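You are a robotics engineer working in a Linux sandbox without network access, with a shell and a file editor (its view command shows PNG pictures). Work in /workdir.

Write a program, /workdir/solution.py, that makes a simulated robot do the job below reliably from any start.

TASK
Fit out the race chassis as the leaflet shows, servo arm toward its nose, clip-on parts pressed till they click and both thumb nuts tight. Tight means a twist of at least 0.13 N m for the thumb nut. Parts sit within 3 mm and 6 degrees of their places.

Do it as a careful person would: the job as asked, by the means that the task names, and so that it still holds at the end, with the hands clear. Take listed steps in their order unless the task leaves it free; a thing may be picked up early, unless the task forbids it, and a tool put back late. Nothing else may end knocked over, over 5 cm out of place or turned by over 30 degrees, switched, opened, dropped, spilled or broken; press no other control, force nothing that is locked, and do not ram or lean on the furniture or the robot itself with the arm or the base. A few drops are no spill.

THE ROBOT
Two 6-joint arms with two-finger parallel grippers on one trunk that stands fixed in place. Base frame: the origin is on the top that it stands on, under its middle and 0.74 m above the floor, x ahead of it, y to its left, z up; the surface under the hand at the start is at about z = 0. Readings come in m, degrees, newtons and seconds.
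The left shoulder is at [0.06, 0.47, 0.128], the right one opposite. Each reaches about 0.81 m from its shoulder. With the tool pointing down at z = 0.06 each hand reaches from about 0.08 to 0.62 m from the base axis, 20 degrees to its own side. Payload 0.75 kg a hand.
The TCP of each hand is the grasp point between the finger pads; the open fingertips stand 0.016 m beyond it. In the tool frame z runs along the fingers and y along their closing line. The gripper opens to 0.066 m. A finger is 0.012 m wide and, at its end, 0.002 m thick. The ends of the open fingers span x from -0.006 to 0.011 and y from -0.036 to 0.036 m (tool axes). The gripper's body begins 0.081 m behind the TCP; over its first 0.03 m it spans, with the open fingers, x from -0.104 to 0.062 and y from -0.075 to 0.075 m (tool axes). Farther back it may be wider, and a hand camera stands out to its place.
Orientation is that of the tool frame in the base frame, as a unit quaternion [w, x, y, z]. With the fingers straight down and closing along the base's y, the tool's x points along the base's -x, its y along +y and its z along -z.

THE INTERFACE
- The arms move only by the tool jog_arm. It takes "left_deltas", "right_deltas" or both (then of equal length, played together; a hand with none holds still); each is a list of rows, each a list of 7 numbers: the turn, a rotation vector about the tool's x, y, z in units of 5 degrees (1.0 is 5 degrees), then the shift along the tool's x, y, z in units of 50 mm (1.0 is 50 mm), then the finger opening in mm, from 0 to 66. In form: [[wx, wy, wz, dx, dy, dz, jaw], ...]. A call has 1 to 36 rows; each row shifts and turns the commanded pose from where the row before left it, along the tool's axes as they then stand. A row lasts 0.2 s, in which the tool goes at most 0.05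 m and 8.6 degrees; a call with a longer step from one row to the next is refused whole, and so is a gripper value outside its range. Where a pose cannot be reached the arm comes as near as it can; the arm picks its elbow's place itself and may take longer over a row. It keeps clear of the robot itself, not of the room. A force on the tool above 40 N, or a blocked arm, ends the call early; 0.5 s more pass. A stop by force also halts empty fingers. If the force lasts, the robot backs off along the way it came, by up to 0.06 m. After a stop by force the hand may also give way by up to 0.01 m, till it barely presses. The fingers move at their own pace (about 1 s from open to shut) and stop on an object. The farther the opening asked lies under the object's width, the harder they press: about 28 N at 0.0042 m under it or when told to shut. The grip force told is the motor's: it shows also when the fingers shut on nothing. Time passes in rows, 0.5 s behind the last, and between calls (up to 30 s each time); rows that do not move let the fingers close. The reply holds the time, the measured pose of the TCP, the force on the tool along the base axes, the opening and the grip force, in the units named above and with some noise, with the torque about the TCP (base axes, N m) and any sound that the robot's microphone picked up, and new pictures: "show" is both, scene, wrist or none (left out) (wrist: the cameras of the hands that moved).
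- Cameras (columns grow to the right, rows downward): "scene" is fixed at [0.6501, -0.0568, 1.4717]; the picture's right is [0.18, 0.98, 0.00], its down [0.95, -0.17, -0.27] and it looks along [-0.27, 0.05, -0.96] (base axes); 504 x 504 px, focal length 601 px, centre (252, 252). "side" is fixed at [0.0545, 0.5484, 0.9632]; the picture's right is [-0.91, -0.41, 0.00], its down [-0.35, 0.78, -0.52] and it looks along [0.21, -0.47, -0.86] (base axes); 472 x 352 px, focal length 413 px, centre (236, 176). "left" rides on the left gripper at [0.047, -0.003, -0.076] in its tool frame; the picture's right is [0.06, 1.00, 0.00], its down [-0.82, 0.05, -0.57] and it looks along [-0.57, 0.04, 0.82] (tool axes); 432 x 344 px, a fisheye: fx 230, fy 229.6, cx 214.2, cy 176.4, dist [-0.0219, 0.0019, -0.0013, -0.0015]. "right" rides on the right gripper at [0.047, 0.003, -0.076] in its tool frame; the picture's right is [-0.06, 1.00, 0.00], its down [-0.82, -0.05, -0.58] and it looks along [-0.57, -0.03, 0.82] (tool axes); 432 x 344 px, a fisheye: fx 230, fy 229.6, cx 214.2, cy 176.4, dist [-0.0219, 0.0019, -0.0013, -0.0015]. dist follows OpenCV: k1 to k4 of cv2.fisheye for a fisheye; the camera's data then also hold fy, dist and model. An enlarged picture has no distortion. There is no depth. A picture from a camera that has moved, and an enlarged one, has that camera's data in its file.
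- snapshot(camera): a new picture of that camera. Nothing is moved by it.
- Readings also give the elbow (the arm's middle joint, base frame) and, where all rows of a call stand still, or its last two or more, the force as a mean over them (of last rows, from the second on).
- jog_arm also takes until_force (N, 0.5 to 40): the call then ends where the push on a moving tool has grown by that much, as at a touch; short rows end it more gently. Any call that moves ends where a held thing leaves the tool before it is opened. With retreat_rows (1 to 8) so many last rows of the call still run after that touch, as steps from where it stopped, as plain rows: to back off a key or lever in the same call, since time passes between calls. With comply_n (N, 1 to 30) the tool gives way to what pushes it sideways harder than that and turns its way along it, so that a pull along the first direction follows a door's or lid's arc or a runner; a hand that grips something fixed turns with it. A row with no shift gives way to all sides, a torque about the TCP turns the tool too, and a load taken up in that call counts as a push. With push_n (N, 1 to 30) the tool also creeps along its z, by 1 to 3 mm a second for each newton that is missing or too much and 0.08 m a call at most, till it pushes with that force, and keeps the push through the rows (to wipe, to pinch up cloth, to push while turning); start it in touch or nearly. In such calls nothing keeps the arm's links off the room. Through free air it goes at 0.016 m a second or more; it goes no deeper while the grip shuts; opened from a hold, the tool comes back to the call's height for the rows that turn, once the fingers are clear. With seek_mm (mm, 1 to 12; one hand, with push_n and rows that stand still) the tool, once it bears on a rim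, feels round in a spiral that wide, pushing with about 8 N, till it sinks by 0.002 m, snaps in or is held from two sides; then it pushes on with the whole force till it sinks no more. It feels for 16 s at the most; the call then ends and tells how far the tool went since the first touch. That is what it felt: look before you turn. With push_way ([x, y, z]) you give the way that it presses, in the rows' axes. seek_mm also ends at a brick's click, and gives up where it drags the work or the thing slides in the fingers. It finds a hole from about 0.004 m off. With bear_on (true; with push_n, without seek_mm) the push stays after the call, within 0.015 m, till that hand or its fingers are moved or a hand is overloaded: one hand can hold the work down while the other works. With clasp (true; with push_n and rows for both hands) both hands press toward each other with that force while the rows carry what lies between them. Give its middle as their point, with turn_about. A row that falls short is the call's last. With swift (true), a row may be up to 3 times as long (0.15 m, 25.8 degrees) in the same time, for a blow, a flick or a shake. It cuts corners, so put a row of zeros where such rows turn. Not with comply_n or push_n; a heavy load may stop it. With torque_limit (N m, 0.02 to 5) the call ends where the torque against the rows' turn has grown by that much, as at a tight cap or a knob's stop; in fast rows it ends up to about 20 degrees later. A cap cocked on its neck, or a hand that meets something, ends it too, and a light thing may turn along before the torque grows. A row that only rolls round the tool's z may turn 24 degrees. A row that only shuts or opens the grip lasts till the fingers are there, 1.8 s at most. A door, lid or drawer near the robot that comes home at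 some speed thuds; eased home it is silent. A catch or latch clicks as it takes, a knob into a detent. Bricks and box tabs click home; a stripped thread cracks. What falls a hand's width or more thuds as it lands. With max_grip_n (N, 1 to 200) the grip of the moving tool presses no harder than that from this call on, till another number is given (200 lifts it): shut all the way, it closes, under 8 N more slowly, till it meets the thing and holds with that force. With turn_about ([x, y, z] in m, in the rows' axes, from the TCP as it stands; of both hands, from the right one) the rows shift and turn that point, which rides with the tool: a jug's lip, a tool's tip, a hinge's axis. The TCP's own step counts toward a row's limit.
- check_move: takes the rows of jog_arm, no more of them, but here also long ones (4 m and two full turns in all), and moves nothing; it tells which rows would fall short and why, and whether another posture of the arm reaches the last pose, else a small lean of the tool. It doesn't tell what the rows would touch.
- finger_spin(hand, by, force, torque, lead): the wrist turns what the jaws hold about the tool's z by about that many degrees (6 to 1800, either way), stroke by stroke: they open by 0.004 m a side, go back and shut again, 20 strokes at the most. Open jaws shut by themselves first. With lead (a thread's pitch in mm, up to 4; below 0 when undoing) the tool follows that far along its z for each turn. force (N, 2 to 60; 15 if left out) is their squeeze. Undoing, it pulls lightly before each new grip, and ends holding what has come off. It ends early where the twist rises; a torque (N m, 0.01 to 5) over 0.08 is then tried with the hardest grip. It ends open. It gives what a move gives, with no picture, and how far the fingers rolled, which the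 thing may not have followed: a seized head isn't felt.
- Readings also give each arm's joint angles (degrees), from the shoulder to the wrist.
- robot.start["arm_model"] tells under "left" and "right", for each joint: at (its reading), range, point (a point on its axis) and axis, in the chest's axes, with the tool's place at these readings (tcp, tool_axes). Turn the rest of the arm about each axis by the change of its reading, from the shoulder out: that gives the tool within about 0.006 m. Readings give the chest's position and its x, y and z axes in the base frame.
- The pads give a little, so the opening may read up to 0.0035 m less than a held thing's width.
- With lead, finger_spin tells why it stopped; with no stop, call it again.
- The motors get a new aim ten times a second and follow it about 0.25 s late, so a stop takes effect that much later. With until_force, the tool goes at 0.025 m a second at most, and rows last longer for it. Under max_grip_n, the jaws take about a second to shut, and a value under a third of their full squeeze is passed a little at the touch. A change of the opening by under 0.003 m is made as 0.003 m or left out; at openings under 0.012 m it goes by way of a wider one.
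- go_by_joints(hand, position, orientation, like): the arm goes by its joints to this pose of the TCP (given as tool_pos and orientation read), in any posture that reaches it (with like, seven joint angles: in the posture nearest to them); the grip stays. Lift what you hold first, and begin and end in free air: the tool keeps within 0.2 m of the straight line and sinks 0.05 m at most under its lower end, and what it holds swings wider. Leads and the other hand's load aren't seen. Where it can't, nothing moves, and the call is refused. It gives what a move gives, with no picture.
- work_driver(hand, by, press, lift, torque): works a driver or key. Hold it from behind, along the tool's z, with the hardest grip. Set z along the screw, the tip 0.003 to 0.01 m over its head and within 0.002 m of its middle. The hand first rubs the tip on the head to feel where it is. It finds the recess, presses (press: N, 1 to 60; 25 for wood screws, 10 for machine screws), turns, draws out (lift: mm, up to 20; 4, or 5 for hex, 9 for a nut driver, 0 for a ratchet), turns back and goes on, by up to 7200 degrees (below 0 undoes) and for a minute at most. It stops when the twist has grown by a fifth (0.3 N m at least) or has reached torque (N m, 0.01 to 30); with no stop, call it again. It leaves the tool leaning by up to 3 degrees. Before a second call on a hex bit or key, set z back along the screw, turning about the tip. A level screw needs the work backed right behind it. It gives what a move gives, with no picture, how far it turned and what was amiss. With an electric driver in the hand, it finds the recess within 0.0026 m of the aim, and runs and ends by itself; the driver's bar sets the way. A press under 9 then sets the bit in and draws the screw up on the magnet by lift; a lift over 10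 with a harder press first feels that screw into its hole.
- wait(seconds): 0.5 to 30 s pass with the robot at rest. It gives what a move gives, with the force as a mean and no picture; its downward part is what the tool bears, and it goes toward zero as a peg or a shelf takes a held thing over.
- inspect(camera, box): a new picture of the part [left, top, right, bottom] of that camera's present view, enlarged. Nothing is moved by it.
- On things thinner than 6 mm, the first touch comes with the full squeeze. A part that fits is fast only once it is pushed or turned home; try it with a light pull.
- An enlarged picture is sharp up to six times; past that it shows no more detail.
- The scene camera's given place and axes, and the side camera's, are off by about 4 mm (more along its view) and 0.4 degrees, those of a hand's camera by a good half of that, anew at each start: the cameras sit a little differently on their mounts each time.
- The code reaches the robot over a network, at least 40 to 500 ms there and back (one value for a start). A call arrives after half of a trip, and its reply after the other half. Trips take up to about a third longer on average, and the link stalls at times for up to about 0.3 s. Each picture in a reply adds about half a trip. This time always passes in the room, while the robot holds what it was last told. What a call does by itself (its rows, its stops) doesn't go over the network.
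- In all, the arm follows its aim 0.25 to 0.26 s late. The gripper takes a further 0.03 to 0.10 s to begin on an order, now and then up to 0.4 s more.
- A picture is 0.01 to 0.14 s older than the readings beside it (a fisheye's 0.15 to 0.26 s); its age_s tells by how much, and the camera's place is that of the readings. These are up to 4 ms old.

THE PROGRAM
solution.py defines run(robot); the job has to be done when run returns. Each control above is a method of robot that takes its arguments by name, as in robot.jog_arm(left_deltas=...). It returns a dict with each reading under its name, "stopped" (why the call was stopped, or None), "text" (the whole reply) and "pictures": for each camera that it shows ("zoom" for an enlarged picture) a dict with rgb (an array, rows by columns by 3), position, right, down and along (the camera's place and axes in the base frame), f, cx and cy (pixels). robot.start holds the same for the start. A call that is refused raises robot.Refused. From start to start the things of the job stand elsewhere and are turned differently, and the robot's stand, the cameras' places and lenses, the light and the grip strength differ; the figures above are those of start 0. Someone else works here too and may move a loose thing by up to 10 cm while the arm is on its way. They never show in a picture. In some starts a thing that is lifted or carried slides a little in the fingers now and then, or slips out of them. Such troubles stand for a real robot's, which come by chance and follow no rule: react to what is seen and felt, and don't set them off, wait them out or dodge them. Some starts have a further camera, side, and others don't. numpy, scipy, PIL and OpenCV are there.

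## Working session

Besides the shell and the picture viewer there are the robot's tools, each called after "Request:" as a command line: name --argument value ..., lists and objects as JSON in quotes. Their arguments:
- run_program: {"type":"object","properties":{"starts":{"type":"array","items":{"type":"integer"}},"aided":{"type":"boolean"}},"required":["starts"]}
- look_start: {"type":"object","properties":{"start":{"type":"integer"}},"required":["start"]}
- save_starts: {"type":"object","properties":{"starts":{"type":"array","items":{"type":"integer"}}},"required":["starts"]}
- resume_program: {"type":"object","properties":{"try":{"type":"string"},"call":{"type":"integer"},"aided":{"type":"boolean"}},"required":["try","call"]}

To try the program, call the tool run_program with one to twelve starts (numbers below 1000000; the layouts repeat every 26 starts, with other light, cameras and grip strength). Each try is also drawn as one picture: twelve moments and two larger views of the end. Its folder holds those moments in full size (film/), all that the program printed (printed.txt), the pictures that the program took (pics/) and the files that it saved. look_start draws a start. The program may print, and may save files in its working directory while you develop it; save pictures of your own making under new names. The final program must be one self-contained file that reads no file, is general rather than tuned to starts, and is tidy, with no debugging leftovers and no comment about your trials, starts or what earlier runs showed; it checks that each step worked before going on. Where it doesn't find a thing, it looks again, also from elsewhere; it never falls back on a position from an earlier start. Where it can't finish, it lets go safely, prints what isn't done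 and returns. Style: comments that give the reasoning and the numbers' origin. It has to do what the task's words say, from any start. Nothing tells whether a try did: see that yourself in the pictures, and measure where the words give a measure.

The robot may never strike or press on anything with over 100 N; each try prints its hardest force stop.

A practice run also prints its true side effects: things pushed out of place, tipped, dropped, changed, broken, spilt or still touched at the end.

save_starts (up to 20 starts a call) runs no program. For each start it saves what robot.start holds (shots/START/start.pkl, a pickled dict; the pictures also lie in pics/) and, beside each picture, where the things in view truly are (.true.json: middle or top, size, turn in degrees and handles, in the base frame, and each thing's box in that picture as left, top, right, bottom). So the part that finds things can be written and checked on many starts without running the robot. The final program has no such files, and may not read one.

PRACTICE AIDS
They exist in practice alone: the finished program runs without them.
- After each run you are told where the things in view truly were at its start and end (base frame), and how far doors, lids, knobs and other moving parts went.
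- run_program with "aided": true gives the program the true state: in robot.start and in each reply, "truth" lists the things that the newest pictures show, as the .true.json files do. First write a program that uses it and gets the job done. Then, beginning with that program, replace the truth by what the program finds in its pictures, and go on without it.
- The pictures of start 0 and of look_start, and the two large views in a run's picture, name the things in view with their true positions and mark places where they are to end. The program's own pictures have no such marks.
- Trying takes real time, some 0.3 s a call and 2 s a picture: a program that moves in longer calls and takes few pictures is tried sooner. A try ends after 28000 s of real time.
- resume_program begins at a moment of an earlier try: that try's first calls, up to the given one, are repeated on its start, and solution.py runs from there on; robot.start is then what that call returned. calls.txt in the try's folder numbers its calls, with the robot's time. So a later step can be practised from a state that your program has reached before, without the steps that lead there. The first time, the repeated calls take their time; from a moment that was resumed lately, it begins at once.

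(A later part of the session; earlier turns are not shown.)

```bash
cd /workdir; cat src/e_arm.py src/f_calibration.py
```

```text
# ----------------------------------------------------------------------------
# The arms
# ----------------------------------------------------------------------------

# Lengths of the links, from robot.start["arm_model"].
UPPER_ARM, FOREARM, WRIST = np.array([59.55, 0, 300]), 300.0, 199.8
# The joints' ranges less a margin; the elbow also keeps 16 degrees away from full stretch.
JOINTS_LOW = np.array([-165, -98, 27, -110, 8, -168])
JOINTS_HIGH = np.array([165, 66, 170, 110, 122, 168])
# Torque for each degree that a joint trails its aim (N m), from pressing on the table.
JOINT_STIFFNESS = np.radians([43, 265, 227, 10.4, 37, 10.4])
OPEN = 66.0
TIP = np.array([0, 0, 16.0])
# At this height of the TCP a held part passes 20 mm over the chassis' rear tower.
TRAVEL_HEIGHT = 170.0


class Stopped(Exception):
    """A move ended before its last row."""


def upright(yaw):
    """The tool's turn with the fingers straight down; at yaw 0 the camera is on the robot's side."""
    return turn(Z * yaw) @ turn(Y * 180)


class Arm:
    """One arm. Its readings differ from the true joints by offsets that are found by sight."""

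    def __init__(self, robot, name):
        self.robot, self.name, self.side = robot, name, -1 if name == 'left' else 1
        start = robot.start
        self.shoulder = 1000 * np.add(start['arm_model'][name]['point'][1], start['chest position'])
        self.offsets = np.zeros(6)
        self.lens = start['pictures'][name]
        axes = np.c_[self.lens['right'], self.lens['down'], self.lens['along']]
        camera = pose(Rotation.from_matrix(axes).as_matrix(), np.multiply(self.lens['position'], 1000))
        self.mount = inv(self.read_pose(start)) @ camera
        self.told_mount = self.mount.copy()
        self.take_in(start)
        self.aim, self.jaw, self.in_step = self.reading.copy(), OPEN, False
        self.trim, self.heard = np.zeros((2, 6)), ''

    # Kinematics

    def chain(self, q):
        """The tool's pose, and a point on each joint's axis with the axis itself."""
        T, points, axes = shift(*self.shoulder), [], []
        spin = Z * self.side
        links = [(0, 0, 0), (0, 0, 0), UPPER_ARM, (0, 0, FOREARM), (0, 0, 0), (0, 0, 0)]
        for link, axis, degrees in zip(links, [spin, Y, Y, spin, Y, spin], q):
            T = T @ shift(*link) @ turn(axis * degrees)
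            points.append(T[:3, 3])
            axes.append(T[:3, :3] @ axis)
        return T @ shift(z=WRIST), np.array(points), np.array(axes)

    def place(self, q):
        return self.chain(q)[0]

    def rates(self, q, point=(0, 0, 0)):
        """Turn and shift of a point of the tool for one degree of each joint."""
        T, points, axes = self.chain(q)
        return np.c_[axes, np.cross(axes, apply(T, point) - points) * math.radians(1)].T

    def solve(self, T, slack=0.0):
        """The joints, elbow up, that give this pose; None if it is out of reach."""
        x, y, z = apply(T, (0, 0, -WRIST)) - self.shoulder
        reach, upper = math.hypot(x, y, z), length(UPPER_ARM)
        bend = (reach ** 2 - upper ** 2 - FOREARM ** 2) / (2 * upper * FOREARM)
        if abs(bend) >= 1:
            return None
        kink = math.degrees(math.atan2(UPPER_ARM[0], UPPER_ARM[2]))
        rise = math.acos((reach ** 2 + upper ** 2 - FOREARM ** 2) / (2 * reach * upper))
        waist = math.degrees(math.atan2(y, x))
        shoulder = math.degrees(math.atan2(math.hypot(x, y), z) - rise) - kink
        elbow = math.degrees(math.acos(bend)) + kink
        W = inv(turn(Z * waist) @ turn(Y * (shoulder + elbow))) @ T
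        roll, pitch, twist = np.degrees([math.atan2(W[1, 2], W[0, 2]), math.acos(min(W[2, 2], 1)),
                                         math.atan2(W[2, 1], -W[2, 0])])
        q = np.array([waist * self.side, shoulder, elbow, roll * self.side, pitch, twist * self.side])
        return q if (q > JOINTS_LOW - slack).all() and (q < JOINTS_HIGH + slack).all() else None

    # Readings

    def read_pose(self, reply):
        w, x, y, z = reply[self.name + '_orientation']
        return pose(Rotation.from_quat([x, y, z, w]).as_matrix(),
                    np.multiply(reply[self.name + '_tool_pos'], 1000))

    def take_in(self, reply):
        # The joints are told to 0.1 degree only; the tool's pose gives the next digit.
        q = np.delete(reply[self.name + '_joint angles'], 2)
        J = self.rates(q) / 0.04
        error = gap(self.read_pose(reply), self.place(q)) / 0.04
        self.reading = q + np.linalg.solve(J.T @ J + np.eye(6) / 0.04 ** 2, J.T @ error)
        self.width = 1000 * reply[self.name + '_gripper_width']
        self.reply = reply

    @property
    def joints(self):
        return self.reading + self.offsets

    @property
    def tool(self):
        return self.place(self.joints)

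    @property
    def eye(self):
        return self.tool @ self.mount

    # Sight

    def zoom(self, point, size):
        """An enlarged picture of about size mm round a point."""
        lens, local = self.lens, apply(inv(self.eye), point)
        off_axis = math.radians(angle(local, Z))
        off_axis *= np.polyval([*lens['dist'][::-1], 1], off_axis ** 2)
        pixel = (lens['cx'], lens['cy']) + lens['f'] * off_axis * unit(local[:2])
        height, width = lens['rgb'].shape[:2]
        half = np.clip(lens['f'] * math.atan2(size / 2, length(local)), width / 12, height / 2)
        pixel = np.clip(pixel, half, (width - half, height - half))
        reply = self.robot.inspect(camera=self.name, box=[int(v) for v in (*pixel - half, *pixel + half)])
        return Picture(reply['pictures']['zoom'], self.eye)

    def viewpoint(self, point, distance, yaw, slant):
        """The tool pose that shows a point in the clear, just ahead of the open fingers.

        The line of sight runs slant degrees from straight down, toward the heading yaw.
        """
        sight = turn(Y * -16)[:3, 2]
        T = upright(yaw) @ turn(Y * (16 - slant))
        return shift(*(point - apply(T, self.mount[:3, 3] + sight * distance))) @ T

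    # Moves

    def call(self, control, **arguments):
        reply = getattr(self.robot, control)(**arguments)
        self.take_in(reply)
        self.heard += str(reply.get('heard', ''))
        return reply

    def fall_in_step(self):
        """Rows add up from the robot's own last command; an absolute move makes that known."""
        aim = np.clip(self.reading + self.lead(self.joints).mean(0), JOINTS_LOW, JOINTS_HIGH)
        T = self.place(aim)
        x, y, z, w = Rotation.from_matrix(T[:3, :3]).as_quat()
        self.call('go_by_joints', hand=self.name, position=(T[:3, 3] / 1000).tolist(),
                  orientation=[float(v) for v in (w, x, y, z)], like=np.insert(aim, 2, 0).tolist())
        self.aim, self.in_step = aim, True

    def play(self, aims, jaw=None, hold=0, **options):
        """Leads the aim through these joint readings, in rows that jog_arm takes."""
        self.jaw = self.jaw if jaw is None else float(np.clip(jaw, 0, OPEN))
        steps, q, T = [], self.aim, self.place(self.aim)
        pending = list(aims)
        pending += (pending[-1:] or [q]) * hold
        while pending:
            T_next = self.place(pending[0])
            step = inv(T) @ T_next
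            if length(step[:3, 3]) > 49 or length(turn_of(step)) > 8.5:
                pending.insert(0, (q + pending[0]) / 2)
                continue
            q, T = pending.pop(0), T_next
            steps.append((q, [*(turn_of(step) / 5), *(step[:3, 3] / 50), self.jaw]))
        for first in range(0, len(steps), 36):
            batch = steps[first:first + 36]
            rows = [[float(v) for v in row] for _, row in batch]
            reply = self.call('jog_arm', **{self.name + '_deltas': rows}, **options)
            self.aim = batch[-1][0]
            if reply['stopped'] or 'out of reach' in reply['text']:
                self.aim, self.in_step = self.reading.copy(), False
                raise Stopped(reply['stopped'] or 'out of reach')

    def lead(self, q):
        """How far the aim has to lie from joints that are falling (row 0) or rising (row 1).

        Measured by rocking each joint: the shoulder's sag and friction grow with the reach.
        """
        reach = length(apply(self.place(q), (0, 0, -WRIST))[:2] - self.shoulder[:2])
        sag = np.array([0, 0.06 - 0.0031 * reach, -0.3, 0, 0, 0])
        friction = np.array([0.15, 0.35 + 0.0019 * reach, 0.38, 0.15, 0.19, 0.1])
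        return np.array([sag - friction, sag + friction]) + self.trim

    def aim_for(self, q, q_before):
        """The aim that brings the joints from q_before to q against their friction."""
        rising = (1 + np.clip((q - q_before) / 0.05, -1, 1)) / 2
        low, high = self.lead(q)
        return q - self.offsets + low + (high - low) * rising

    def learn_lead(self, asked):
        """Notes how far each joint that was asked to move, in free air, trails its aim."""
        surplus = np.clip(self.aim - self.reading - self.lead(self.joints), -0.6, 0.6)
        for j in np.flatnonzero(np.abs(asked) > 0.05):
            k = int(asked[j] > 0)
            self.trim[k, j] += 0.4 * surplus[k, j]
            self.trim[1 - k, j] += 0.15 * surplus[k, j]

    def follow(self, path, jaw=None, hold=1, free=True):
        path = [self.joints] + path
        # The way that each joint goes is judged over the last few rows.
        aims = [self.aim_for(q, path[max(0, k - 3)]) for k, q in enumerate(path[1:])]
        # The robot may leave out steps of under half a degree; a brief roll makes it take them.
        self.play(aims[:-1] + [aims[-1] + (0, 0, 0, 0, 0, 1.2), aims[-1]], jaw, hold)
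        if free:
            self.learn_lead(path[-1] - path[max(0, len(path) - 5)])

    def line(self, T, start=None, pace=12.0):
        """Joints along the straight line to T, at most pace mm or half as many degrees apart."""
        start = self.tool if start is None else start
        step = gap(T, start)
        count = math.ceil(max(length(step[3:]), 2 * length(step[:3]), 0.1) / pace)
        path = [self.solve(nudge(start, step * k / count, start[:3, 3]), slack=6)
                for k in range(1, count + 1)]
        if any(q is None for q in path):
            raise Stopped('out of reach')
        return path

    def glide(self, T, pace=12.0, jaw=None, hold=1, free=True):
        """Moves the tool along a straight line to T."""
        self.follow(self.line(T, pace=pace), jaw, hold, free)

    def settle(self, T, point=TIP, within=0.5, tries=8):
        """Works off what friction has left of the way to T, judged at a point of the tool."""
        for _ in range(tries):
            error = gap(T, self.tool, point)
            if length(error[3:5]) < within and abs(error[5]) < 2.5 * within and length(error[:3]) < 0.7:
                break
            self.glide(T)

    def raised(self, T, height):
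        """T lifted to this height; where that is out of reach, the tool leans outward."""
        T = shift(z=max(0.0, height - T[2, 3])) @ T
        axis = np.cross(unit((T[:3, 3] - self.shoulder) * (1, 1, 0)), Z)
        for lean in itertools.chain(range(0, 50, 2), range(-2, -30, -2)):
            leaning = nudge(T, np.r_[axis * lean, 0, 0, 0], T[:3, 3])
            if self.solve(leaning) is not None:
                return leaning
        raise Stopped('out of reach')

    def travel(self, T, jaw=None, height=TRAVEL_HEIGHT):
        """Goes up to a safe height, across, and straight down to T."""
        if self.tool[2, 3] < height - 10:
            self.glide(self.raised(self.tool, height), pace=20, hold=0, free=False)
        if not self.in_step:
            self.fall_in_step()
        over = self.raised(T, height)
        start, sweep = self.joints, self.solve(over) - self.joints
        count = math.ceil(np.abs(sweep / (3, 3, 4, 5, 5, 7)).max()) + 2
        path = [start + sweep * (1 - math.cos(math.pi * k / count)) / 2 for k in range(1, count + 1)]
        # Joints that turn evenly may let the tool dip on the way.
        path = [q if self.place(q)[2, 3] > height - 10 else self.solve(self.raised(self.place(q), height - 10))
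                for q in path]
        self.follow(path, jaw, hold=2)
        if T[2, 3] < over[2, 3] - 0.1:
            self.glide(T, pace=15, hold=2)

    def yield_to(self, q, force, point):
        """How far the joints give when a point of the tool presses with this force (N, base axes)."""
        torque = self.rates(q, point)[3:].T @ force / math.radians(1) / 1000
        return torque / JOINT_STIFFNESS

    def press(self, T, force, point, pace=3.0):
        """Moves on to T, and there builds up a downward force at a point of the tool.

        The aims allow for each joint's give, so that the push has no sideways part.
        """
        path = [self.joints] + self.line(T, pace=pace)
        aims = [self.aim_for(q, path[0]) for q in path[1:]]
        aims[-1] = self.aim_for(path[-1], self.solve(shift(z=4) @ T, slack=10))
        give, steps = self.yield_to(path[-1], -Z * force, point), math.ceil(force / 4)
        self.play(aims + [aims[-1] + give * (k + 1) / steps for k in range(steps)], hold=1)

    def set_jaw(self, jaw):
        self.play([self.aim], jaw, hold=2)
# ----------------------------------------------------------------------------
# Calibration: the chassis serves as the target for both hand cameras.
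# ----------------------------------------------------------------------------

CHASSIS_HEIGHT = 28.0


def calibrate(arms, chassis, middle, sightings):
    """Fits the arms' joint offsets, their cameras' mounts and the chassis' pose to all sightings.

    A sighting: (arm, joint readings, the chassis in the camera's frame, the fit's information).
    """
    for _ in range(4):
        # Priors: the task's figures for joints and cameras; the chassis lies level on its jig.
        doubt = np.r_[0.15, 0.15, 99, 999, 999, 0.5,
                      np.tile([1, 1, 1, 2, 2, 4] + [0.3] * 3 + [2.5] * 3, 2)]
        away = np.r_[np.degrees(np.cross(Z, chassis[:3, 2])), 0, 0, chassis[2, 3] - CHASSIS_HEIGHT,
                     np.ravel([(arm.offsets, gap(arm.mount, arm.told_mount)) for arm in arms])]
        normal, pull, misfits = np.diag(doubt ** -2), -away / doubt ** 2, []
        for arm, reading, seen, information in sightings:
            q = reading + arm.offsets
            tool = arm.place(q)
            point, axes = apply(arm.mount @ seen, middle), tool[:3, :3]
            by_joints = arm.rates(q, point)
            lever = np.cross(np.eye(3), point - arm.mount[:3, 3]).T * math.radians(1)
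            by_mount = np.block([[axes, 0 * axes], [axes @ lever, axes]])
            J = np.zeros((6, 30))
            first = 6 + 12 * arms.index(arm)
            J[:, :6], J[:, first:first + 12] = -np.eye(6), np.c_[by_joints, by_mount]
            scatter = (np.linalg.inv(information + 1e-3 * np.eye(6)) + 0.04 ** 2 * by_joints @ by_joints.T
                       + np.diag(np.square([0.1] * 3 + [0.25] * 3)))
            error, weight = gap(tool @ arm.mount @ seen, chassis, middle), np.linalg.inv(scatter)
            misfits.append(math.sqrt(error @ weight @ error / 6))
            weight /= 1 + misfits[-1] / 3
            normal += J.T @ weight @ J
            pull -= J.T @ weight @ error
        step = np.linalg.solve(normal, pull)
        chassis = nudge(chassis, step[:6], apply(chassis, middle))
        for arm, (offsets, mount) in zip(arms, step[6:].reshape(2, 2, 6)):
            arm.offsets = arm.offsets + offsets
            arm.mount = nudge(arm.mount, mount, arm.mount[:3, 3])
    return chassis, misfits
```

```bash
cd /workdir; cat src/g_parts.py src/h_planning.py src/i_job.py
```

```text
# ----------------------------------------------------------------------------
# The parts, their seats, and the ways to hold them
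# ----------------------------------------------------------------------------

def grips(headings, width, heights, at=(0, 0)):
    """Places for the fingertips, best first. At heading 0 the fingers close along the part's y."""
    return [(np.array([*at, z]), heading + flip, width, 0.4 * rank)
            for heading in headings for flip in (0, 180) for rank, z in enumerate(heights)]


class Part:
    """turns: how often it fits its seat in a full turn; entry: the height at which it is clear."""

    def __init__(self, name, pieces, seat, turns, entry, holds, clips=False):
        self.name, self.shape, self.entry, self.clips = name, Shape(pieces), entry, clips
        self.seats = [shift(*seat) @ turn(Z * 360 * k / turns) for k in range(turns)]
        self.T, self.seat = None, None
        self.spins = steps(16, 8) if name == 'servo arm' else [0]
        leans = [(*hold, lean) for hold in holds for lean in range(-150, 151, 5)]
        self.grasps = np.array([shift(*tip) @ upright(heading) @ turn(Y * lean) @ shift(*-TIP)
                                for tip, heading, _, _, lean in leans])
        self.widths, self.ranks, self.leans = np.array([hold[2:] for hold in leans]).T
        self._fits = {}

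    def fits_fingers(self, k):
        """Whether the hand meets the part with its fingertips alone in this grasp."""
        if k not in self._fits:
            points = apply(self.grasps[k], hand_points(self.widths[k] + 2))
            self._fits[k] = self.shape.distance(points).min() > 0.3
        return self._fits[k]


def kit():
    """The parts in the leaflet's order."""
    round_grips = range(0, 180, 15)
    return [
        Part('speed controller', controller_pieces(), (29, 68, 0), 2, 6,
             grips([0], 40, [9, 13]) + grips([90], 37, [9, 13])),
        Part('receiver', receiver_pieces(), (-29, 68, 0), 1, 6,
             grips([0], 34, [8.5]) + grips([90], 24, [8.5])),
        Part('servo', servo_pieces(), (0, 112, 0), 1, 12, grips([0], 20, [18, 24, 29])),
        Part('fan', fan_pieces(), (29, 68, 18.6), 4, 3, grips([0, 90], 30, [5, 6.5]), clips=True),
        Part('cover', cover_pieces(), (-29, 68, 0), 2, 17,
             grips([0], 47.7, [8, 12]) + grips([90], 37.7, [8, 12]), clips=True),
        Part('servo arm', servo_arm_pieces(), (10, 112, 39.2), 1, 5,
             grips([90, 75, 105], 16, [3.5, 6]), clips=True),
        Part('motor', motor_pieces(), (0, -61.85, 0), 1, 12, grips([0], 36, [14.5, 17])),
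        Part('heat sink', heat_sink_pieces(), (0, -61.85, 11), 2, 22,
             grips([0], 44, [16, 22]), clips=True),
        Part('battery', battery_pieces(), (0, 0, 0), 1, 8, grips([0], 47, [13, 16, 18.5])),
        Part('brace', brace_pieces(), (0, 0, 24.8), 2, 15.5, grips([0], 13.5, [6.5, 8.5])),
        Part('nut', nut_pieces(), (-60, 0, 28.2), 1, 12, grips(round_grips, 18.6, [4, 6])),
        Part('nut', nut_pieces(), (60, 0, 28.2), 1, 12, grips(round_grips, 18.6, [4, 6])),
        Part('wing', wing_pieces(), (0, -175.8, 58.6), 1, 12, grips([0], 2.6, [15], (0, -39.3))),
        Part('clamp', clamp_pieces(), (0, -175.8, 60.8), 2, 10, grips([90], 52, [4, 7]), clips=True),
    ]


@functools.cache
def hand_points(jaw):
    """Points on the fingers and on the gripper's body (the task's figures), in the tool frame."""
    points = []
    for finger in finger_pieces(jaw):
        low, high = finger.corners[:4], finger.corners[4:]
        for t in np.linspace(0, 1, 9 if low[0, 2] > 0 else 3):
            corners = low + t * (high - low)
            points += [corners, (corners + np.roll(corners, 1, 0)) / 2]
    points.append([(x, y, z) for x in (-104, -60, -20, 20, 62) for y in (-75, -38, 0, 38, 75)
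                   for z in (-81, -111)])
    points.append([(x, y, -64) for x in (35, 62) for y in (-15, 15)])
    return np.concatenate(points)


def clearance(points, things):
    """The least distance of points from things: pairs of shape and pose."""
    least = 99.0
    for shape, T in things:
        local = apply(inv(T), points)
        local = local[np.linalg.norm(local - shape.middle, axis=1) < shape.radius + 10]
        if len(local):
            least = min(least, shape.distance(local).min())
    return least
# ----------------------------------------------------------------------------
# Planning: which hand takes a part, how, and whether it has to be set down on the way
# ----------------------------------------------------------------------------

# The table is free between the camera's pole and the jig, and both hands reach it there.
STAGING_SPOTS = [(125, 0), (125, -90), (125, 90)]
POLE = (Shape([rod(110, 0, 45, 'any', edges=''), box(60, 60, 0, 900, 'any', edges='')]), pose())
TABLE = (Shape([box(2000, 2000, -50, 0, 'any', edges='')]), pose())
ARM_FOOT = Shape([rod(220, 0, 45, 'any', edges=''), rod(160, 45, 220, 'any', edges='')])
BACK_OFF = 38.0


class Station:
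    """A pose of a part, with the things round it, at which a hand takes or leaves it."""

    def __init__(self, part, T, things, play, rise=0.0):
        """play: the fingers' openings beyond the part's width that will do, best first."""
        self.part, self.T, self.things, self.play, self.rise = part, T, things, play, rise
        self.tools, self.known = T @ part.grasps, {}
        self.tilts = np.degrees(np.arccos(np.clip(-self.tools[:, 2, 2], -1, 1)))

    def rough_costs(self, arm):
        wrists = self.tools[:, :3, 3] - WRIST * self.tools[:, :3, 2] - arm.shoulder
        near = (np.linalg.norm(wrists, axis=1) < 602) & (self.tilts < 56)
        return np.where(near, (self.tilts / (20 if self.rise else 30)) ** 2, np.inf)

    def judge(self, arm, tool, width):
        """The cost of a tool pose for its tight spots, and the opening to come or go with."""
        away = shift(z=self.rise) @ tool if self.rise else tool @ shift(z=-15)
        q = arm.solve(tool)
        if q is None or arm.solve(away, slack=2) is None:
            return np.inf, None
        options = []
        for rank, play in enumerate(self.play):
            jaw = min(OPEN, width + play)
            room = clearance(apply(tool, hand_points(jaw)), self.things)
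            options.append((rank + 0.3 * max(0.0, 4 - room) ** 2 if room > 0.6 else np.inf, jaw))
            if room > 3:
                break
        cost, jaw = min(options)
        return cost + (max(0.0, 40 - q[2]) / 10) ** 2 + (max(0.0, abs(q[5]) - 140) / 20) ** 2, jaw

    def cost(self, arm, k):
        if (arm, k) not in self.known:
            self.known[arm, k] = self.judge(arm, self.tools[k], self.part.widths[k])
        return self.known[arm, k][0]


class Move:
    def __init__(self, cost, arm=None, grasp=None, source=None, target=None):
        self.cost, self.arm, self.grasp, self.source, self.target = cost, arm, grasp, source, target


def best_move(arms, source, targets, limit=np.inf):
    """The cheapest way to carry a part from one station to any of the others in one grasp."""
    part, best = source.part, Move(limit)
    rough = np.array([[source.rough_costs(arm) + target.rough_costs(arm) + part.ranks
                       for target in targets] for arm in arms])
    for flat in np.argsort(rough, axis=None):
        a, t, k = np.unravel_index(flat, rough.shape)
        cost = rough[a, t, k]
        if cost >= best.cost:
            break
        if part.fits_fingers(k):
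            for station in (targets[t], source):
                cost += station.cost(arms[a], k) if cost < best.cost else 0
            if cost < best.cost:
                best = Move(cost, arms[a], k, source, targets[t])
    return best


def resting(part, attitude, spot):
    """The pose in which a part, turned thus, lies on the table with its middle over a spot."""
    low = apply(attitude, part.shape.corners)[:, 2].min()
    return shift(*(spot - apply(attitude, part.shape.middle)[:2]), -low) @ attitude
# ----------------------------------------------------------------------------
# The job
# ----------------------------------------------------------------------------

class Trouble(Exception):
    """A step didn't work; the part has to be looked for and tried anew."""


@functools.cache
def fingers(jaw):
    return Shape(finger_pieces(jaw))


def fingers_of(arm):
    return fingers(round(arm.width)), arm.tool


def fit_in_hand(part, held, picture, width):
    """The part's pose in the tool's frame. It may have slid along the pads and turned between them."""
    shape, others = part.shape, [(fingers(round(width)), pose())]
    doubt = (1.2, 5, 1.2, 3, 0.7, 3)
    fits = [fit(shape, held, [picture], 12, doubt, others)]
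    poses = [nudge(held, np.r_[0, pitch, 0, 0, 0, 0], TIP) @ turn(Z * spin)
             for pitch in steps(24, min(8, 130 / shape.radius)) for spin in part.spins]
    for _, T in search(shape, poses, grid(steps(10, 1), [0], steps(13, 1)), [picture], 0.6, others, keep=3):
        if all(shape.apart(T, f.T) > 1.5 for f in fits):
            fits.append(fit(shape, T, [picture], 12, doubt, others))
    return max(fits, key=lambda f: f.support + 0.03 * (f is fits[0]))


class Job:
    def __init__(self, robot):
        self.arms = [Arm(robot, 'left'), Arm(robot, 'right')]
        self.frame, self.chassis = Shape(chassis_pieces(), 3), None
        self.parts, self.boards, self.active = kit(), [], None

    def note(self, *words):
        pass

    def things(self, but=None):
        feet = [(ARM_FOOT, shift(*arm.shoulder[:2])) for arm in self.arms]
        return ([TABLE, POLE, *feet, (self.frame, self.chassis)] + self.boards
                + [(p.shape, self.place_of(p)) for p in self.parts
                   if p is not but and self.place_of(p) is not None])

    def place_of(self, part):
        return part.T if part.seat is None else self.chassis @ part.seat

    def near(self, part, T, radius=130):
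        """The things that may hide a part."""
        return [(shape, at) for shape, at in self.things(part)[4:]
                if length(apply(at, shape.middle) - apply(T, part.shape.middle)) < radius + shape.radius]

    def use(self, arm):
        """Only one arm at a time works in the middle."""
        if self.active not in (None, arm):
            self.park(self.active)
        self.active = arm
        return arm

    def park(self, arm):
        arm.travel(shift(210, -450 * arm.side, 250) @ upright(0), jaw=OPEN)

    # Seeing

    def calibrate(self):
        sightings = []
        for arm in self.arms:
            self.use(arm)
            own = -arm.side
            for yaw, slant, distance, y in [(-45, 35, 290, 0), (-100, 30, 290, 0), (0, 30, 290, 20),
                                            (40, 25, 280, 70), (-60, 50, 330, 0), (-150, 25, 280, 60),
                                            (-60, 15, 270, 80), (-20, 35, 380, 50)]:
                for inward in range(0, 161, 20):
                    point = apply(self.chassis, (-inward / 3, (y + inward) * own, 10))
                    T = arm.viewpoint(point, distance, yaw * own, slant)
                    if arm.solve(T) is not None:
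                        break
                else:
                    continue
                arm.travel(T)
                picture = arm.zoom(point, 260)
                known = sum(s[0] is arm for s in sightings)
                pixels, _ = slide(self.frame, self.chassis, picture, 75 if known < 3 else 30)
                seen = fit(self.frame, swing(self.chassis, picture, point, pixels), [picture], 14,
                           (3, 3, 3, 10, 10, 10))
                if seen.support > 0.5:
                    sightings.append((arm, arm.reading, inv(picture.frame) @ seen.T, seen.information))
                    self.chassis, misfits = calibrate(self.arms, self.chassis, self.frame.middle, sightings)
                self.note('cal', arm.name, seen.support, misfits[-1])

    def views(self, arm, point, distance, headings, slant=32):
        """Poses from which an arm can see a point, one for each heading that it can take."""
        things = self.things()
        for heading in headings:
            for off, more in itertools.product((0, 20, -20, 40, -40), (0, 12, -12, 24)):
                T = arm.viewpoint(point, distance, heading + off, slant + more)
                if arm.solve(T) is not None and clearance(apply(T, hand_points(OPEN)), things) > 9:
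                    yield T
                    break

    def measure(self, arm, part, guesses):
        """Takes two close pictures and keeps the best fit to them."""
        point = apply(guesses[0], part.shape.middle)
        bearing = math.degrees(math.atan2(*(point - arm.shoulder)[1::-1]))
        pictures = []
        for T in self.views(arm, point, 150 + part.shape.radius, (bearing - 45, bearing + 45)):
            arm.travel(T, jaw=OPEN, height=min(TRAVEL_HEIGHT, T[2, 3]) if pictures else TRAVEL_HEIGHT)
            pictures.append(arm.zoom(point, 2 * part.shape.radius + 40))
        fits = [fit(part.shape, T, pictures, 25, (12, 12, 12, 6, 6, 6), self.near(part, T)) for T in guesses]
        best = max(fits, key=lambda f: f.support)
        self.note('measure', part.name, [round(f.support, 2) for f in fits], gap(best.T, guesses[fits.index(best)], part.shape.middle))
        self.show(pictures, part, best.T)
        part.T = best.T

    def show(self, *a):
        pass

    def look_in_hand(self, arm, part, held):
        picture = arm.zoom(apply(arm.tool @ held, part.shape.middle), 2 * part.shape.radius + 22)
        picture.frame = arm.mount
        seen = fit_in_hand(part, held, picture, arm.width)
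        self.note('in hand', seen.support, gap(seen.T, held, part.shape.middle))
        self.show([picture], part, seen.T)
        self.keep('hand', part.name, held, picture, arm.width)
        return seen

    def keep(self, *a):
        pass

    def look_at_chassis(self, arm, part, held):
        """Renews the chassis' pose, as this camera sees it from where it is now."""
        point = apply(self.chassis @ part.seats[0], (0, 0, 0))
        picture = arm.zoom(point + unit((arm.eye[:3, 3] - point) * (1, 1, 0)) * 15, 190)
        others = [fingers_of(arm)] + [(p.shape, self.place_of(p)) for p in self.parts if p.seat is not None]
        if held is not None:
            others.append((part.shape, arm.tool @ held))
        seen = fit(self.frame, self.chassis, [picture], 9, (0.25, 0.25, 0.5, 1.5, 1.5, 1), others)
        self.note('chassis', seen.support, seen.count, gap(seen.T, self.chassis, part.seats[0][:3, 3]))
        self.show([picture], self, seen.T, others)
        self.chassis = seen.T

    # Planning

    def plan(self, part):
        """The next move of a part toward its seat."""
        things = self.things(part)
        source = Station(part, part.T, things, (14, 7))
        seats = [Station(part, self.chassis @ seat, things, (6, 4), part.entry + 6) for seat in part.seats]
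        direct = best_move(self.arms, source, seats)
        best = Move(direct.cost - 4)
        for spot, yaw in itertools.product(STAGING_SPOTS[:1], range(0, 360 // len(seats), 30)):
            if best.cost < 1:
                break
            stage = Station(part, resting(part, turn(Z * yaw), spot), things, (14, 7))
            second = best_move(self.arms, stage, seats, best.cost)
            if second.arm:
                first = best_move(self.arms, source, [stage], best.cost - second.cost)
                if first.arm:
                    best = first
                    best.cost += second.cost
        move = best if best.arm else direct
        if not move.arm:
            raise Trouble('no way to take it')
        self.note('plan', part.name, move.arm.name, 'stage' if best.arm else 'seat', move.cost, 'lean', part.leans[move.grasp],
                  'tip', apply(part.grasps[move.grasp], TIP), 'w', part.widths[move.grasp], 'x', move.target.tools[move.grasp][:3, 0])
        return move

    # Handling

    def pick(self, part, move):
        arm, grasp, width = self.use(move.arm), part.grasps[move.grasp], part.widths[move.grasp]
        jaw = move.source.known[arm, move.grasp][1]
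        hover = part.T @ grasp @ shift(z=-BACK_OFF)
        arm.travel(arm.raised(hover, 0), jaw=OPEN)
        picture = arm.zoom(apply(part.T, part.shape.middle), 2 * part.shape.radius + 30)
        seen = fit(part.shape, part.T, [picture], 16, (1.5, 1.5, 1.5, 2, 2, 1), self.near(part, part.T) + [fingers_of(arm)])
        self.note('hover', seen.support, gap(seen.T, part.T, part.shape.middle))
        self.show([picture], part, seen.T)
        part.T = seen.T
        tool = part.T @ grasp
        depth = (apply(inv(tool), apply(part.T, part.shape.corners))[:, 2].min() - TIP[2])
        over = tool @ shift(z=max(depth - 3, -25))
        arm.glide(over, pace=8, jaw=jaw)
        arm.settle(over, within=1)
        arm.glide(tool @ shift(z=-1), pace=4)
        arm.settle(tool, tries=3)
        self.note('at grasp', gap(arm.tool, tool, TIP))
        before = arm.tool
        arm.set_jaw(0)
        self.note('width', arm.width, width, arm.reply[arm.name + '_grip_force'])
        if not width - 5 < arm.width < width + 5:
            arm.set_jaw(jaw)
            raise Trouble('the fingers missed it')
        # The pads square the part up; only its place along them and its lean stay as they were.
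        off = gap(inv(before) @ part.T, inv(grasp), apply(grasp, TIP))
        held = nudge(inv(grasp), off * (0, 1, 0, 1, 0, 1), TIP)
        arm.glide(arm.raised(arm.tool, arm.tool[2, 3] + 30), pace=6, free=False)
        part.T = None
        return self.look_in_hand(arm, part, held).T

    def set_down(self, arm, part, held, T, width):
        arm.travel(arm.raised(shift(z=15) @ T @ inv(held), 0))
        held = self.look_in_hand(arm, part, held).T
        arm.glide(shift(z=3) @ T @ inv(held), pace=4)
        arm.press(T @ inv(held), 3, held[:3, 3])
        part.T = arm.tool @ held
        self.let_go(arm, width + 14)

    def let_go(self, arm, jaw):
        arm.play([arm.reading + arm.lead(arm.joints).mean(0)], hold=1)
        arm.set_jaw(jaw)
        arm.glide(arm.raised(arm.tool, arm.tool[2, 3] + 30), pace=6, free=False)

    def insert(self, arm, part, held, seat, width):
        def tool(height):
            return self.chassis @ seat @ shift(z=height) @ inv(held)

        arm.travel(arm.raised(tool(part.entry + 10), 0))
        for height in (part.entry + 5, part.entry + 1.5):
            held = self.look_in_hand(arm, part, held).T
            self.look_at_chassis(arm, part, held)
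            arm.glide(tool(height), pace=3)
            arm.settle(tool(height), held[:3, 3])
            self.note('over seat', gap(arm.tool @ held, self.chassis @ seat))
        arm.heard = ''
        for force in (2, 6, 10, 14, 18, 22) if part.name not in ('nut',) else (2, 5):
            if 'snap' in arm.heard or (not part.clips and force > 10):
                break
            arm.press(tool(0), force, held[:3, 3])
            self.note('pressed', force, gap(arm.tool @ held, self.chassis @ seat), np.array(arm.reply[arm.name + '_contact_force']), arm.heard)
        held = self.look_in_hand(arm, part, held).T
        self.look_at_chassis(arm, part, held)
        self.note('seated', gap(arm.tool @ held, self.chassis @ seat))
        if part.name == 'nut':
            self.tighten(arm, part)
        self.let_go(arm, width + 6)
        part.seat = seat

    def fit_part(self, part):
        self.find(part)
        while part.seat is None:
            move = self.plan(part)
            held = self.pick(part, move)
            if move.target.rise:
                self.insert(move.arm, part, held, inv(self.chassis) @ move.target.T, part.widths[move.grasp])
            else:
                self.set_down(move.arm, part, held, move.target.T, part.widths[move.grasp])
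```

```bash
cd /workdir; cat x4.py x5.py rec.py build.py sv.py dev.py tools.py t11.py
```

```text
NAMES={'speed controller':'speed controller','receiver':'radio receiver','servo':'steering servo','fan':'cooling fan','cover':'receiver cover','servo arm':'servo arm','motor':'brushless motor','heat sink':'heat sink','battery':'race battery','brace':'battery brace','nut':'thumb nut','wing':'buggy wing','clamp':'wing clamp'}
def truth_pose(part,t,extra=90):
    return shift(*np.array(t['centre'])*1e3)@turn(Z*(t['yaw']+extra))@shift(*-part.shape.middle)
def _find(self,part):
    arm=self.use(self.arms[int(part.T[1,3]<self.chassis[1,3])])
    self.measure(arm,part,[truth_pose(part,part.truth,e) for e in ((0,90,180,270) if part.name=='servo arm' else (90,270))])
def _tighten(self,arm,part):
    for k in range(4):
        r=arm.call('finger_spin',hand=arm.name,by=720,force=20,torque=0.16,lead=1.5);print([l for l in r['text'].splitlines() if not l.startswith(('left_','right_','chest','clock'))])
        arm.aim=arm.reading.copy();arm.in_step=False
        self.note('spun',gap(arm.tool,self.chassis@part.seats[0]@upright(0),TIP))
        if k==1: break
Job.find=_find;Job.tighten=_tighten
def run(robot):
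    R=Rec(robot);J=Job(R);J.R=R;tr=list(robot.start['truth'])
    try:
        t=[t for t in tr if t['name']=='race chassis'][0];J.chassis=shift(t['centre'][0]*1e3,t['centre'][1]*1e3,28)
        for p in J.parts:
            p.truth=[t for t in tr if t['name']==NAMES[p.name]][0];tr.remove(p.truth);p.T=truth_pose(p,p.truth)
        J.boards=[(Shape([box(600,500,0,6,'any',edges='')]),shift(450,s*400+J.chassis[1,3])) for s in(1,-1)]
        J.active=J.arms[1];J.calibrate()
        print(J.chassis[:3,3],[(a.offsets,gap(a.mount,a.told_mount)) for a in J.arms])
        for p in J.parts:
            try: J.fit_part(p)
            except (Trouble,Stopped) as e: print('FAILED',p.name,repr(e));J.active.set_jaw(OPEN)
        J.park(J.active)
        print('.\n'*25)
    finally: R.save()
NAMES={'speed controller':'speed controller','receiver':'radio receiver','servo':'steering servo','fan':'cooling fan','cover':'receiver cover','servo arm':'servo arm','motor':'brushless motor','heat sink':'heat sink','battery':'race battery','brace':'battery brace','nut':'thumb nut','wing':'buggy wing','clamp':'wing clamp'}
def truth_pose(part,t,extra=90):
    return shift(*np.array(t['centre'])*1e3)@turn(Z*(t['yaw']+extra))@shift(*-part.shape.middle)
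def _find(self,part):
    arm=self.use(self.arms[int(part.T[1,3]<self.chassis[1,3])])
    self.measure(arm,part,[truth_pose(part,part.truth,e) for e in ((0,90,180,270) if part.name=='servo arm' else (90,270))])
def _tighten(self,arm,part):
    def tq(): return float(np.dot(arm.reply[arm.name+'_ft_torque'],arm.read_pose(arm.reply)[:3,2]))
    stud=self.chassis@part.seats[0];total=0;q0=arm.joints.copy();top=0.3 if part.seats[0][0,3]<0 else 0.9
    for k in range(14):
        z=apply(arm.tool,TIP)[2]
        arm.play([arm.reading+arm.lead(arm.joints).mean(0)],jaw=27,hold=2)
        q=arm.joints.copy();q[5]=-160*arm.side
        a=arm.aim.copy();a[5]=q[5];arm.play([a],hold=1)
        T=arm.tool;T=shift(*(stud[:2,3]-apply(T,TIP)[:2]),0)@T;arm.settle(T)
        pic=arm.zoom(apply(T,TIP),45);f=fit(part.shape,shift(*(apply(T,TIP)-(0,0,4)-stud[:3,3]))@stud,[pic],25,(1,1,1,1,1,3),[fingers_of(arm)]);self.show([pic],part,f.T)
        arm.set_jaw(0);out=[]
        for c in range(10):
            q=arm.joints.copy();q[5]+=30*arm.side
            a=arm.aim_for(q,self_up(arm))+arm.yield_to(q,-Z*2,TIP);a[5]=q[5]-arm.offsets[5];arm.play([a]);total+=30;out.append(tq())
            if abs(out[-1])>0.1: break
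        self.note('stroke',total,gap(f.T,stud)[3:],apply(arm.tool,TIP)-stud[:3,3],np.array(out),arm.width,arm.heard)
        if abs(out[-1])>0.1:
            a[5]=arm.reading[5];arm.play([a]);r0=arm.reading[5]
            for c in range(30):
                a=a.copy();a[5]+=arm.side*1.0;arm.play([a]);print('   ',c,round(arm.reading[5]-r0,2),round(a[5]-arm.reading[5],2),round(tq(),3),arm.heard)
                if abs(tq())>top: break
            break
def self_up(arm): return arm.solve(shift(z=4)@arm.tool,slack=20)
Job.find=_find;Job.tighten=_tighten
def run(robot):
    R=Rec(robot);J=Job(R);J.R=R;tr=list(robot.start['truth'])
    try:
        t=[t for t in tr if t['name']=='race chassis'][0];J.chassis=shift(t['centre'][0]*1e3,t['centre'][1]*1e3,28)
        for p in J.parts:
            p.truth=[t for t in tr if t['name']==NAMES[p.name]][0];tr.remove(p.truth);p.T=truth_pose(p,p.truth)
        J.boards=[(Shape([box(600,500,0,6,'any',edges='')]),shift(450,s*400+J.chassis[1,3])) for s in(1,-1)]
        J.active=J.arms[1];J.calibrate()
        print(J.chassis[:3,3],[(a.offsets,gap(a.mount,a.told_mount)) for a in J.arms])
        for p in [J.parts[k] for k in (8,9,10,11)]: J.fit_part(p)
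        a=J.use(J.arms[1])
        for y in(-190,-100):
            P=np.array([585.,y,50]);T=a.viewpoint(P,260,20,55);a.travel(T);pic=a.zoom(P,150);cv2.imwrite(f'v9{-y}.jpg',pic.rgb[::-1,::-1,::-1])
        J.park(J.active)
        print('.\n'*25)
    finally: R.save()
import pickle,traceback,time
np.set_printoptions(precision=2,suppress=True,linewidth=200)
class Rec:
    def __init__(s,robot): s.r=robot;s.start=robot.start;s.Refused=robot.Refused;s.log=[('start',robot.start)];s.tag='';s.truth={}
    def __getattr__(s,n):
        def f(**k):
            r=getattr(s.r,n)(**k);s.log.append((n,s.tag,k,r));return r
        return f
    def save(s): pickle.dump(s.log,open('log.pkl','wb'));pickle.dump(KEPT,open('kept.pkl','wb'))
def draw(p,shape,T,others,text,k=1.0):
    im=cv2.resize(p.rgb[...,::-1],None,fx=k,fy=k,interpolation=cv2.INTER_CUBIC)
    w=visible_edges(shape,T,p,others)
    if len(w):
        e=Edges(shape,T,p,w,2.5);_,wt=e.match(np.zeros(len(w)),0.8);wt=wt/e.share
        for u,g in zip(e.pixel,wt):
            cv2.circle(im,tuple(int(v) for v in np.round(((u+.5)*k-.5)*16)),12,(0,255,0) if g>.5 else (255,0,255),-1,cv2.LINE_AA,4)
    im=np.ascontiguousarray(im[::-1,::-1]);cv2.putText(im,text,(3,16),0,0.55,(0,0,255),2)
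    return im
def _note(self,*w): print(f'[{len(self.R.log)-1}]',*[round(float(x),2) if isinstance(x,float) else x for x in w])
def _show(self,pictures,part,T,others=()):
    for i,p in enumerate(pictures):
        n=len(self.R.log)-len(pictures)+i
        cv2.imwrite(f'v{n:04d}.jpg',draw(p,getattr(part,'shape',self.frame),T,others,f'{n} '+getattr(part,'name','chassis')))
Job.note=_note;Job.show=_show
KEPT=[]
def _plain(x):
    if isinstance(x,Picture): return dict(rgb=x.rgb,f=x.f,cx=x.centre[0]+.5,cy=x.centre[1]+.5,frame=x.frame)
    if isinstance(x,(list,tuple)): return [_plain(v) for v in x]
    return x
def _keep(self,*a): KEPT.append([len(self.R.log)-1]+_plain(a))
Job.keep=_keep
import sys,glob
def build(extra=None,skip=()):
    s='\n\n\n'.join(open(f).read().strip('\n') for f in sorted(glob.glob('/workdir/src/*.py')) if not any(k in f for k in skip))+'\n'
    for f in extra or []: s+='\n\n'+open(f).read()
    open('/workdir/solution.py','w').write(s)
if __name__=='__main__': build(sys.argv[1:])
import sys,glob,cv2
from tools import montage
run=sys.argv[1];run=sorted(glob.glob('runs/*'))[-1] if run=='-' else glob.glob(f'runs/{run}*')[0]
ids=[a for a in sys.argv[2:] if not a.startswith(('c','s'))];cols=[int(a[1:]) for a in sys.argv[2:] if a[0]=='c'] or [4];size=[int(a[1:]) for a in sys.argv[2:] if a[0]=='s'] or [None]
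F=[]
for a in ids:
    lo,hi=map(int,a.split('-')) if '-' in a else (int(a),int(a))
    F+=[f for f in sorted(glob.glob(run+'/v*.jpg')) if lo<=int(f.split('/v')[-1][:4])<=hi]
montage([cv2.imread(f) for f in F],cols=cols[0],size=size[0])
import pickle,glob,sys,json,time
import numpy as np, cv2
np.set_printoptions(precision=2,suppress=True,linewidth=200)
for _f in sorted(glob.glob('/workdir/src/*.py')): exec(compile(open(_f).read(),_f,'exec'))
from tools import montage
def frame_of(c): return pose(Rotation.from_matrix(np.c_[c['right'],c['down'],c['along']]).as_matrix(),np.array(c['position'])*1e3)
def tool_of(r,h):
    q=r[h+'_orientation'];return pose(Rotation.from_quat([q[1],q[2],q[3],q[0]]).as_matrix(),np.array(r[h+'_tool_pos'])*1e3)
def views(run,tag):
    L=pickle.load(open(f'/workdir/runs/{run}/log.pkl','rb'));out=[];last=L[0][1]
    for i,e in enumerate(L[1:],1):
        if 'clock' in e[3]: last=e[3]
        if e[0]=='inspect' and e[1]==tag:
            c=e[3]['pictures']['zoom'];p=Picture(c,frame_of(c));p.i=i;p.hand=e[2]['camera'];p.read=last;p.start=L[0][1];p.raw=p.frame.copy();out.append(p)
    return out
def draw(p,items,k=1.5,crop=None,text=''):
    im=cv2.resize(p.rgb[...,::-1],None,fx=k,fy=k,interpolation=cv2.INTER_CUBIC);allp=[]
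    for it in items:
        shape,T=it[:2];others=it[2] if len(it)>2 else ()
        w=visible_edges(shape,T,p,others)
        if not len(w): continue
        e=Edges(shape,T,p,w,2.5);_,wt=e.match(np.zeros(len(w)),0.8);wt=wt/e.share
        for u,g in zip(e.pixel,wt):
            cv2.circle(im,tuple(int(v) for v in np.round(((u+.5)*k-.5)*16)),12,(0,255,0) if g>.5 else (255,0,255),-1,cv2.LINE_AA,4)
        allp.append(e.pixel)
    if crop is not None and allp:
        a=np.concatenate(allp)*k;c=(a.min(0)+a.max(0))/2;r=(a.max(0)-a.min(0)).max()/2+crop
        im=cv2.getRectSubPix(im,(int(2*r),int(2*r)),tuple(np.round(c)))
    im=np.ascontiguousarray(im[::-1,::-1]);cv2.putText(im,f"{getattr(p,'i','')} {text}",(3,16),0,0.55,(0,0,255),2)
    return im
def bundle(build,par,free,obs,iters=4,reach=4,sigma=2.0,doubt=(5,5,5,20,20,20)):
    """obs: list of [picture,T,others]; refines par (dict) and the Ts."""
    par=dict(par);par0=dict(par)
    for it in range(iters):
        counts=[];orig=Shape.samples_on
        Shape.samples_on=staticmethod(lambda a,b,s:(counts.append(orig(a,b,s)),counts[-1])[1])
        S=build(par);V=[]
        for n in free:
            c=iter(counts);Shape.samples_on=staticmethod(lambda a,b,s:next(c))
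            q=dict(par);q[n]+=0.02;V.append(build(q))
        Shape.samples_on=staticmethod(orig)
        n=len(free);H=np.eye(n)/sigma**2;g=np.array([par0[k]-par[k] for k in free])/sigma**2;sup=[];res=[]
        for o in obs:
            p=o[0];oth=o[2] if len(o)>2 else ()
            f=fit(S,o[1],[p],reach,doubt,oth);o[1]=T=f.T;sup.append(f.support)
            w=visible_edges(S,T,p,oth);e=Edges(S,T,p,w,reach*1.5)
            off,wt=e.match(np.zeros(len(w)),max(0.7,reach/2.5*(1-it/iters)))
            eye=apply(inv(T),p.frame[:3,3])
            J=np.array([((p.project(apply(T,v.edge_points(eye,w)[0]))-e.pixel)*e.normal).sum(1)/0.02 for v in V]).T
            J[np.abs(J)>50]=0
            A=e.rates;Q=np.linalg.inv(A.T*wt@A+np.diag(1/np.square(doubt)));B=J.T*wt@A
            H+=J.T*wt@J-B@Q@B.T;g+=J.T*wt@off-B@Q@(A.T*wt@off);res.append(np.sqrt(wt@off**2/wt.sum()))
        d=np.linalg.solve(H,g)
        for k,v in zip(free,d): par[k]+=v
    sd=np.sqrt(np.diag(np.linalg.inv(H)))
    print('support %.2f min %.2f rms %.2f'%(np.mean(sup),np.min(sup),np.mean(res)),' '.join(f'{k}={par[k]:.2f}'+(f'(~{s:.1f})' if s>.25 else '') for k,s in zip(free,sd)))
    return par
def rectify(p,T,o,a,b,ra,rb,k=6,step=5):
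    A,B=np.meshgrid(np.arange(ra[0]*k,ra[1]*k)/k,np.arange(rb[1]*k,rb[0]*k,-1)/k)
    Q=np.array(o)+A[...,None]*a+B[...,None]*b
    u=p.project(apply(T,Q)).astype('f4');im=cv2.remap(p.rgb[...,::-1],u[...,0],u[...,1],cv2.INTER_CUBIC)
    for i in range(-500,500,step):
        for j in range(-500,500,step):
            if ra[0]<i<ra[1] and rb[0]<j<rb[1]: cv2.circle(im,(int((i-ra[0])*k),int((rb[1]-j)*k)),1,(0,0,255) if i%10==0 and j%10==0 else (0,255,255),-1)
    for i in range(-500,500,10):
        if ra[0]<i<ra[1]: cv2.putText(im,str(i),(int((i-ra[0])*k)-8,12),0,0.4,(0,0,255))
        if rb[0]<i<rb[1]: cv2.putText(im,str(i),(0,int((rb[1]-i)*k)+4),0,0.4,(0,0,255))
    return im
def bestviews(obs,c,n,count=2):
    sc=[]
    for o in obs:
        p,T=o[:2];e=apply(inv(T),p.frame[:3,3])-c;u=p.project(apply(T,c))
        sc.append((unit(e)@n)*p.f/length(e) if p.holds(u,45) else -9)
    return [obs[i] for i in np.argsort(sc)[::-1][:count]]
import cv2, numpy as np, sys, glob
def montage(files, out='pics/m.png', cols=3, size=None, rot=False, label=True):
    ims=[]
    for f in files:
        im=cv2.imread(f) if isinstance(f,str) else f.copy()
        if rot: im=np.ascontiguousarray(im[::-1,::-1])
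        if size: 
            k=size/max(im.shape[:2]); im=cv2.resize(im,None,fx=k,fy=k,interpolation=cv2.INTER_CUBIC if k>1 else cv2.INTER_AREA)
        if label and isinstance(f,str): cv2.putText(im,f.split('/')[-1][:-4],(3,12),0,0.4,(0,0,255),1)
        ims.append(im)
    H=max(i.shape[0] for i in ims);W=max(i.shape[1] for i in ims)
    cols=min(cols,len(ims))
    rows=(len(ims)+cols-1)//cols
    M=np.zeros((rows*H,cols*W,3),np.uint8)
    for k,i in enumerate(ims): M[k//cols*H:k//cols*H+i.shape[0],k%cols*W:k%cols*W+i.shape[1]]=i
    cv2.imwrite(out,M)
if __name__=='__main__':
    import argparse
    a=argparse.ArgumentParser();a.add_argument('f',nargs='+');a.add_argument('-c',type=int,default=3);a.add_argument('-s',type=int,default=None);a.add_argument('-r',action='store_true');a.add_argument('-o',default='pics/m.png')
    a=a.parse_args();montage(a.f,a.o,a.c,a.s,a.r)
exec(open('/workdir/solution.py').read())
import json
st=pickle.load(open('runs/009_start4/log.pkl','rb'))[0][1]
class R: start=st;log=[0]
t0=time.time();J=Job(R);J.R=R;tr=list(st['truth']);print(time.time()-t0)
t=[t for t in tr if t['name']=='race chassis'][0];J.chassis=shift(t['centre'][0]*1e3,t['centre'][1]*1e3,26)
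for p in J.parts:
    p.truth=[t for t in tr if t['name']==NAMES[p.name]][0];tr.remove(p.truth);p.T=truth_pose(p,p.truth)
J.boards=[(Shape([box(600,500,0,6,'any',edges='')]),shift(450,s*400+J.chassis[1,3])) for s in(1,-1)]
for p in J.parts:
    t0=time.time()
    try: m=J.plan(p)
    except Trouble as e: print(p.name,e)
    print('   ',round(time.time()-t0,1));p.seat=p.seats[0]
```

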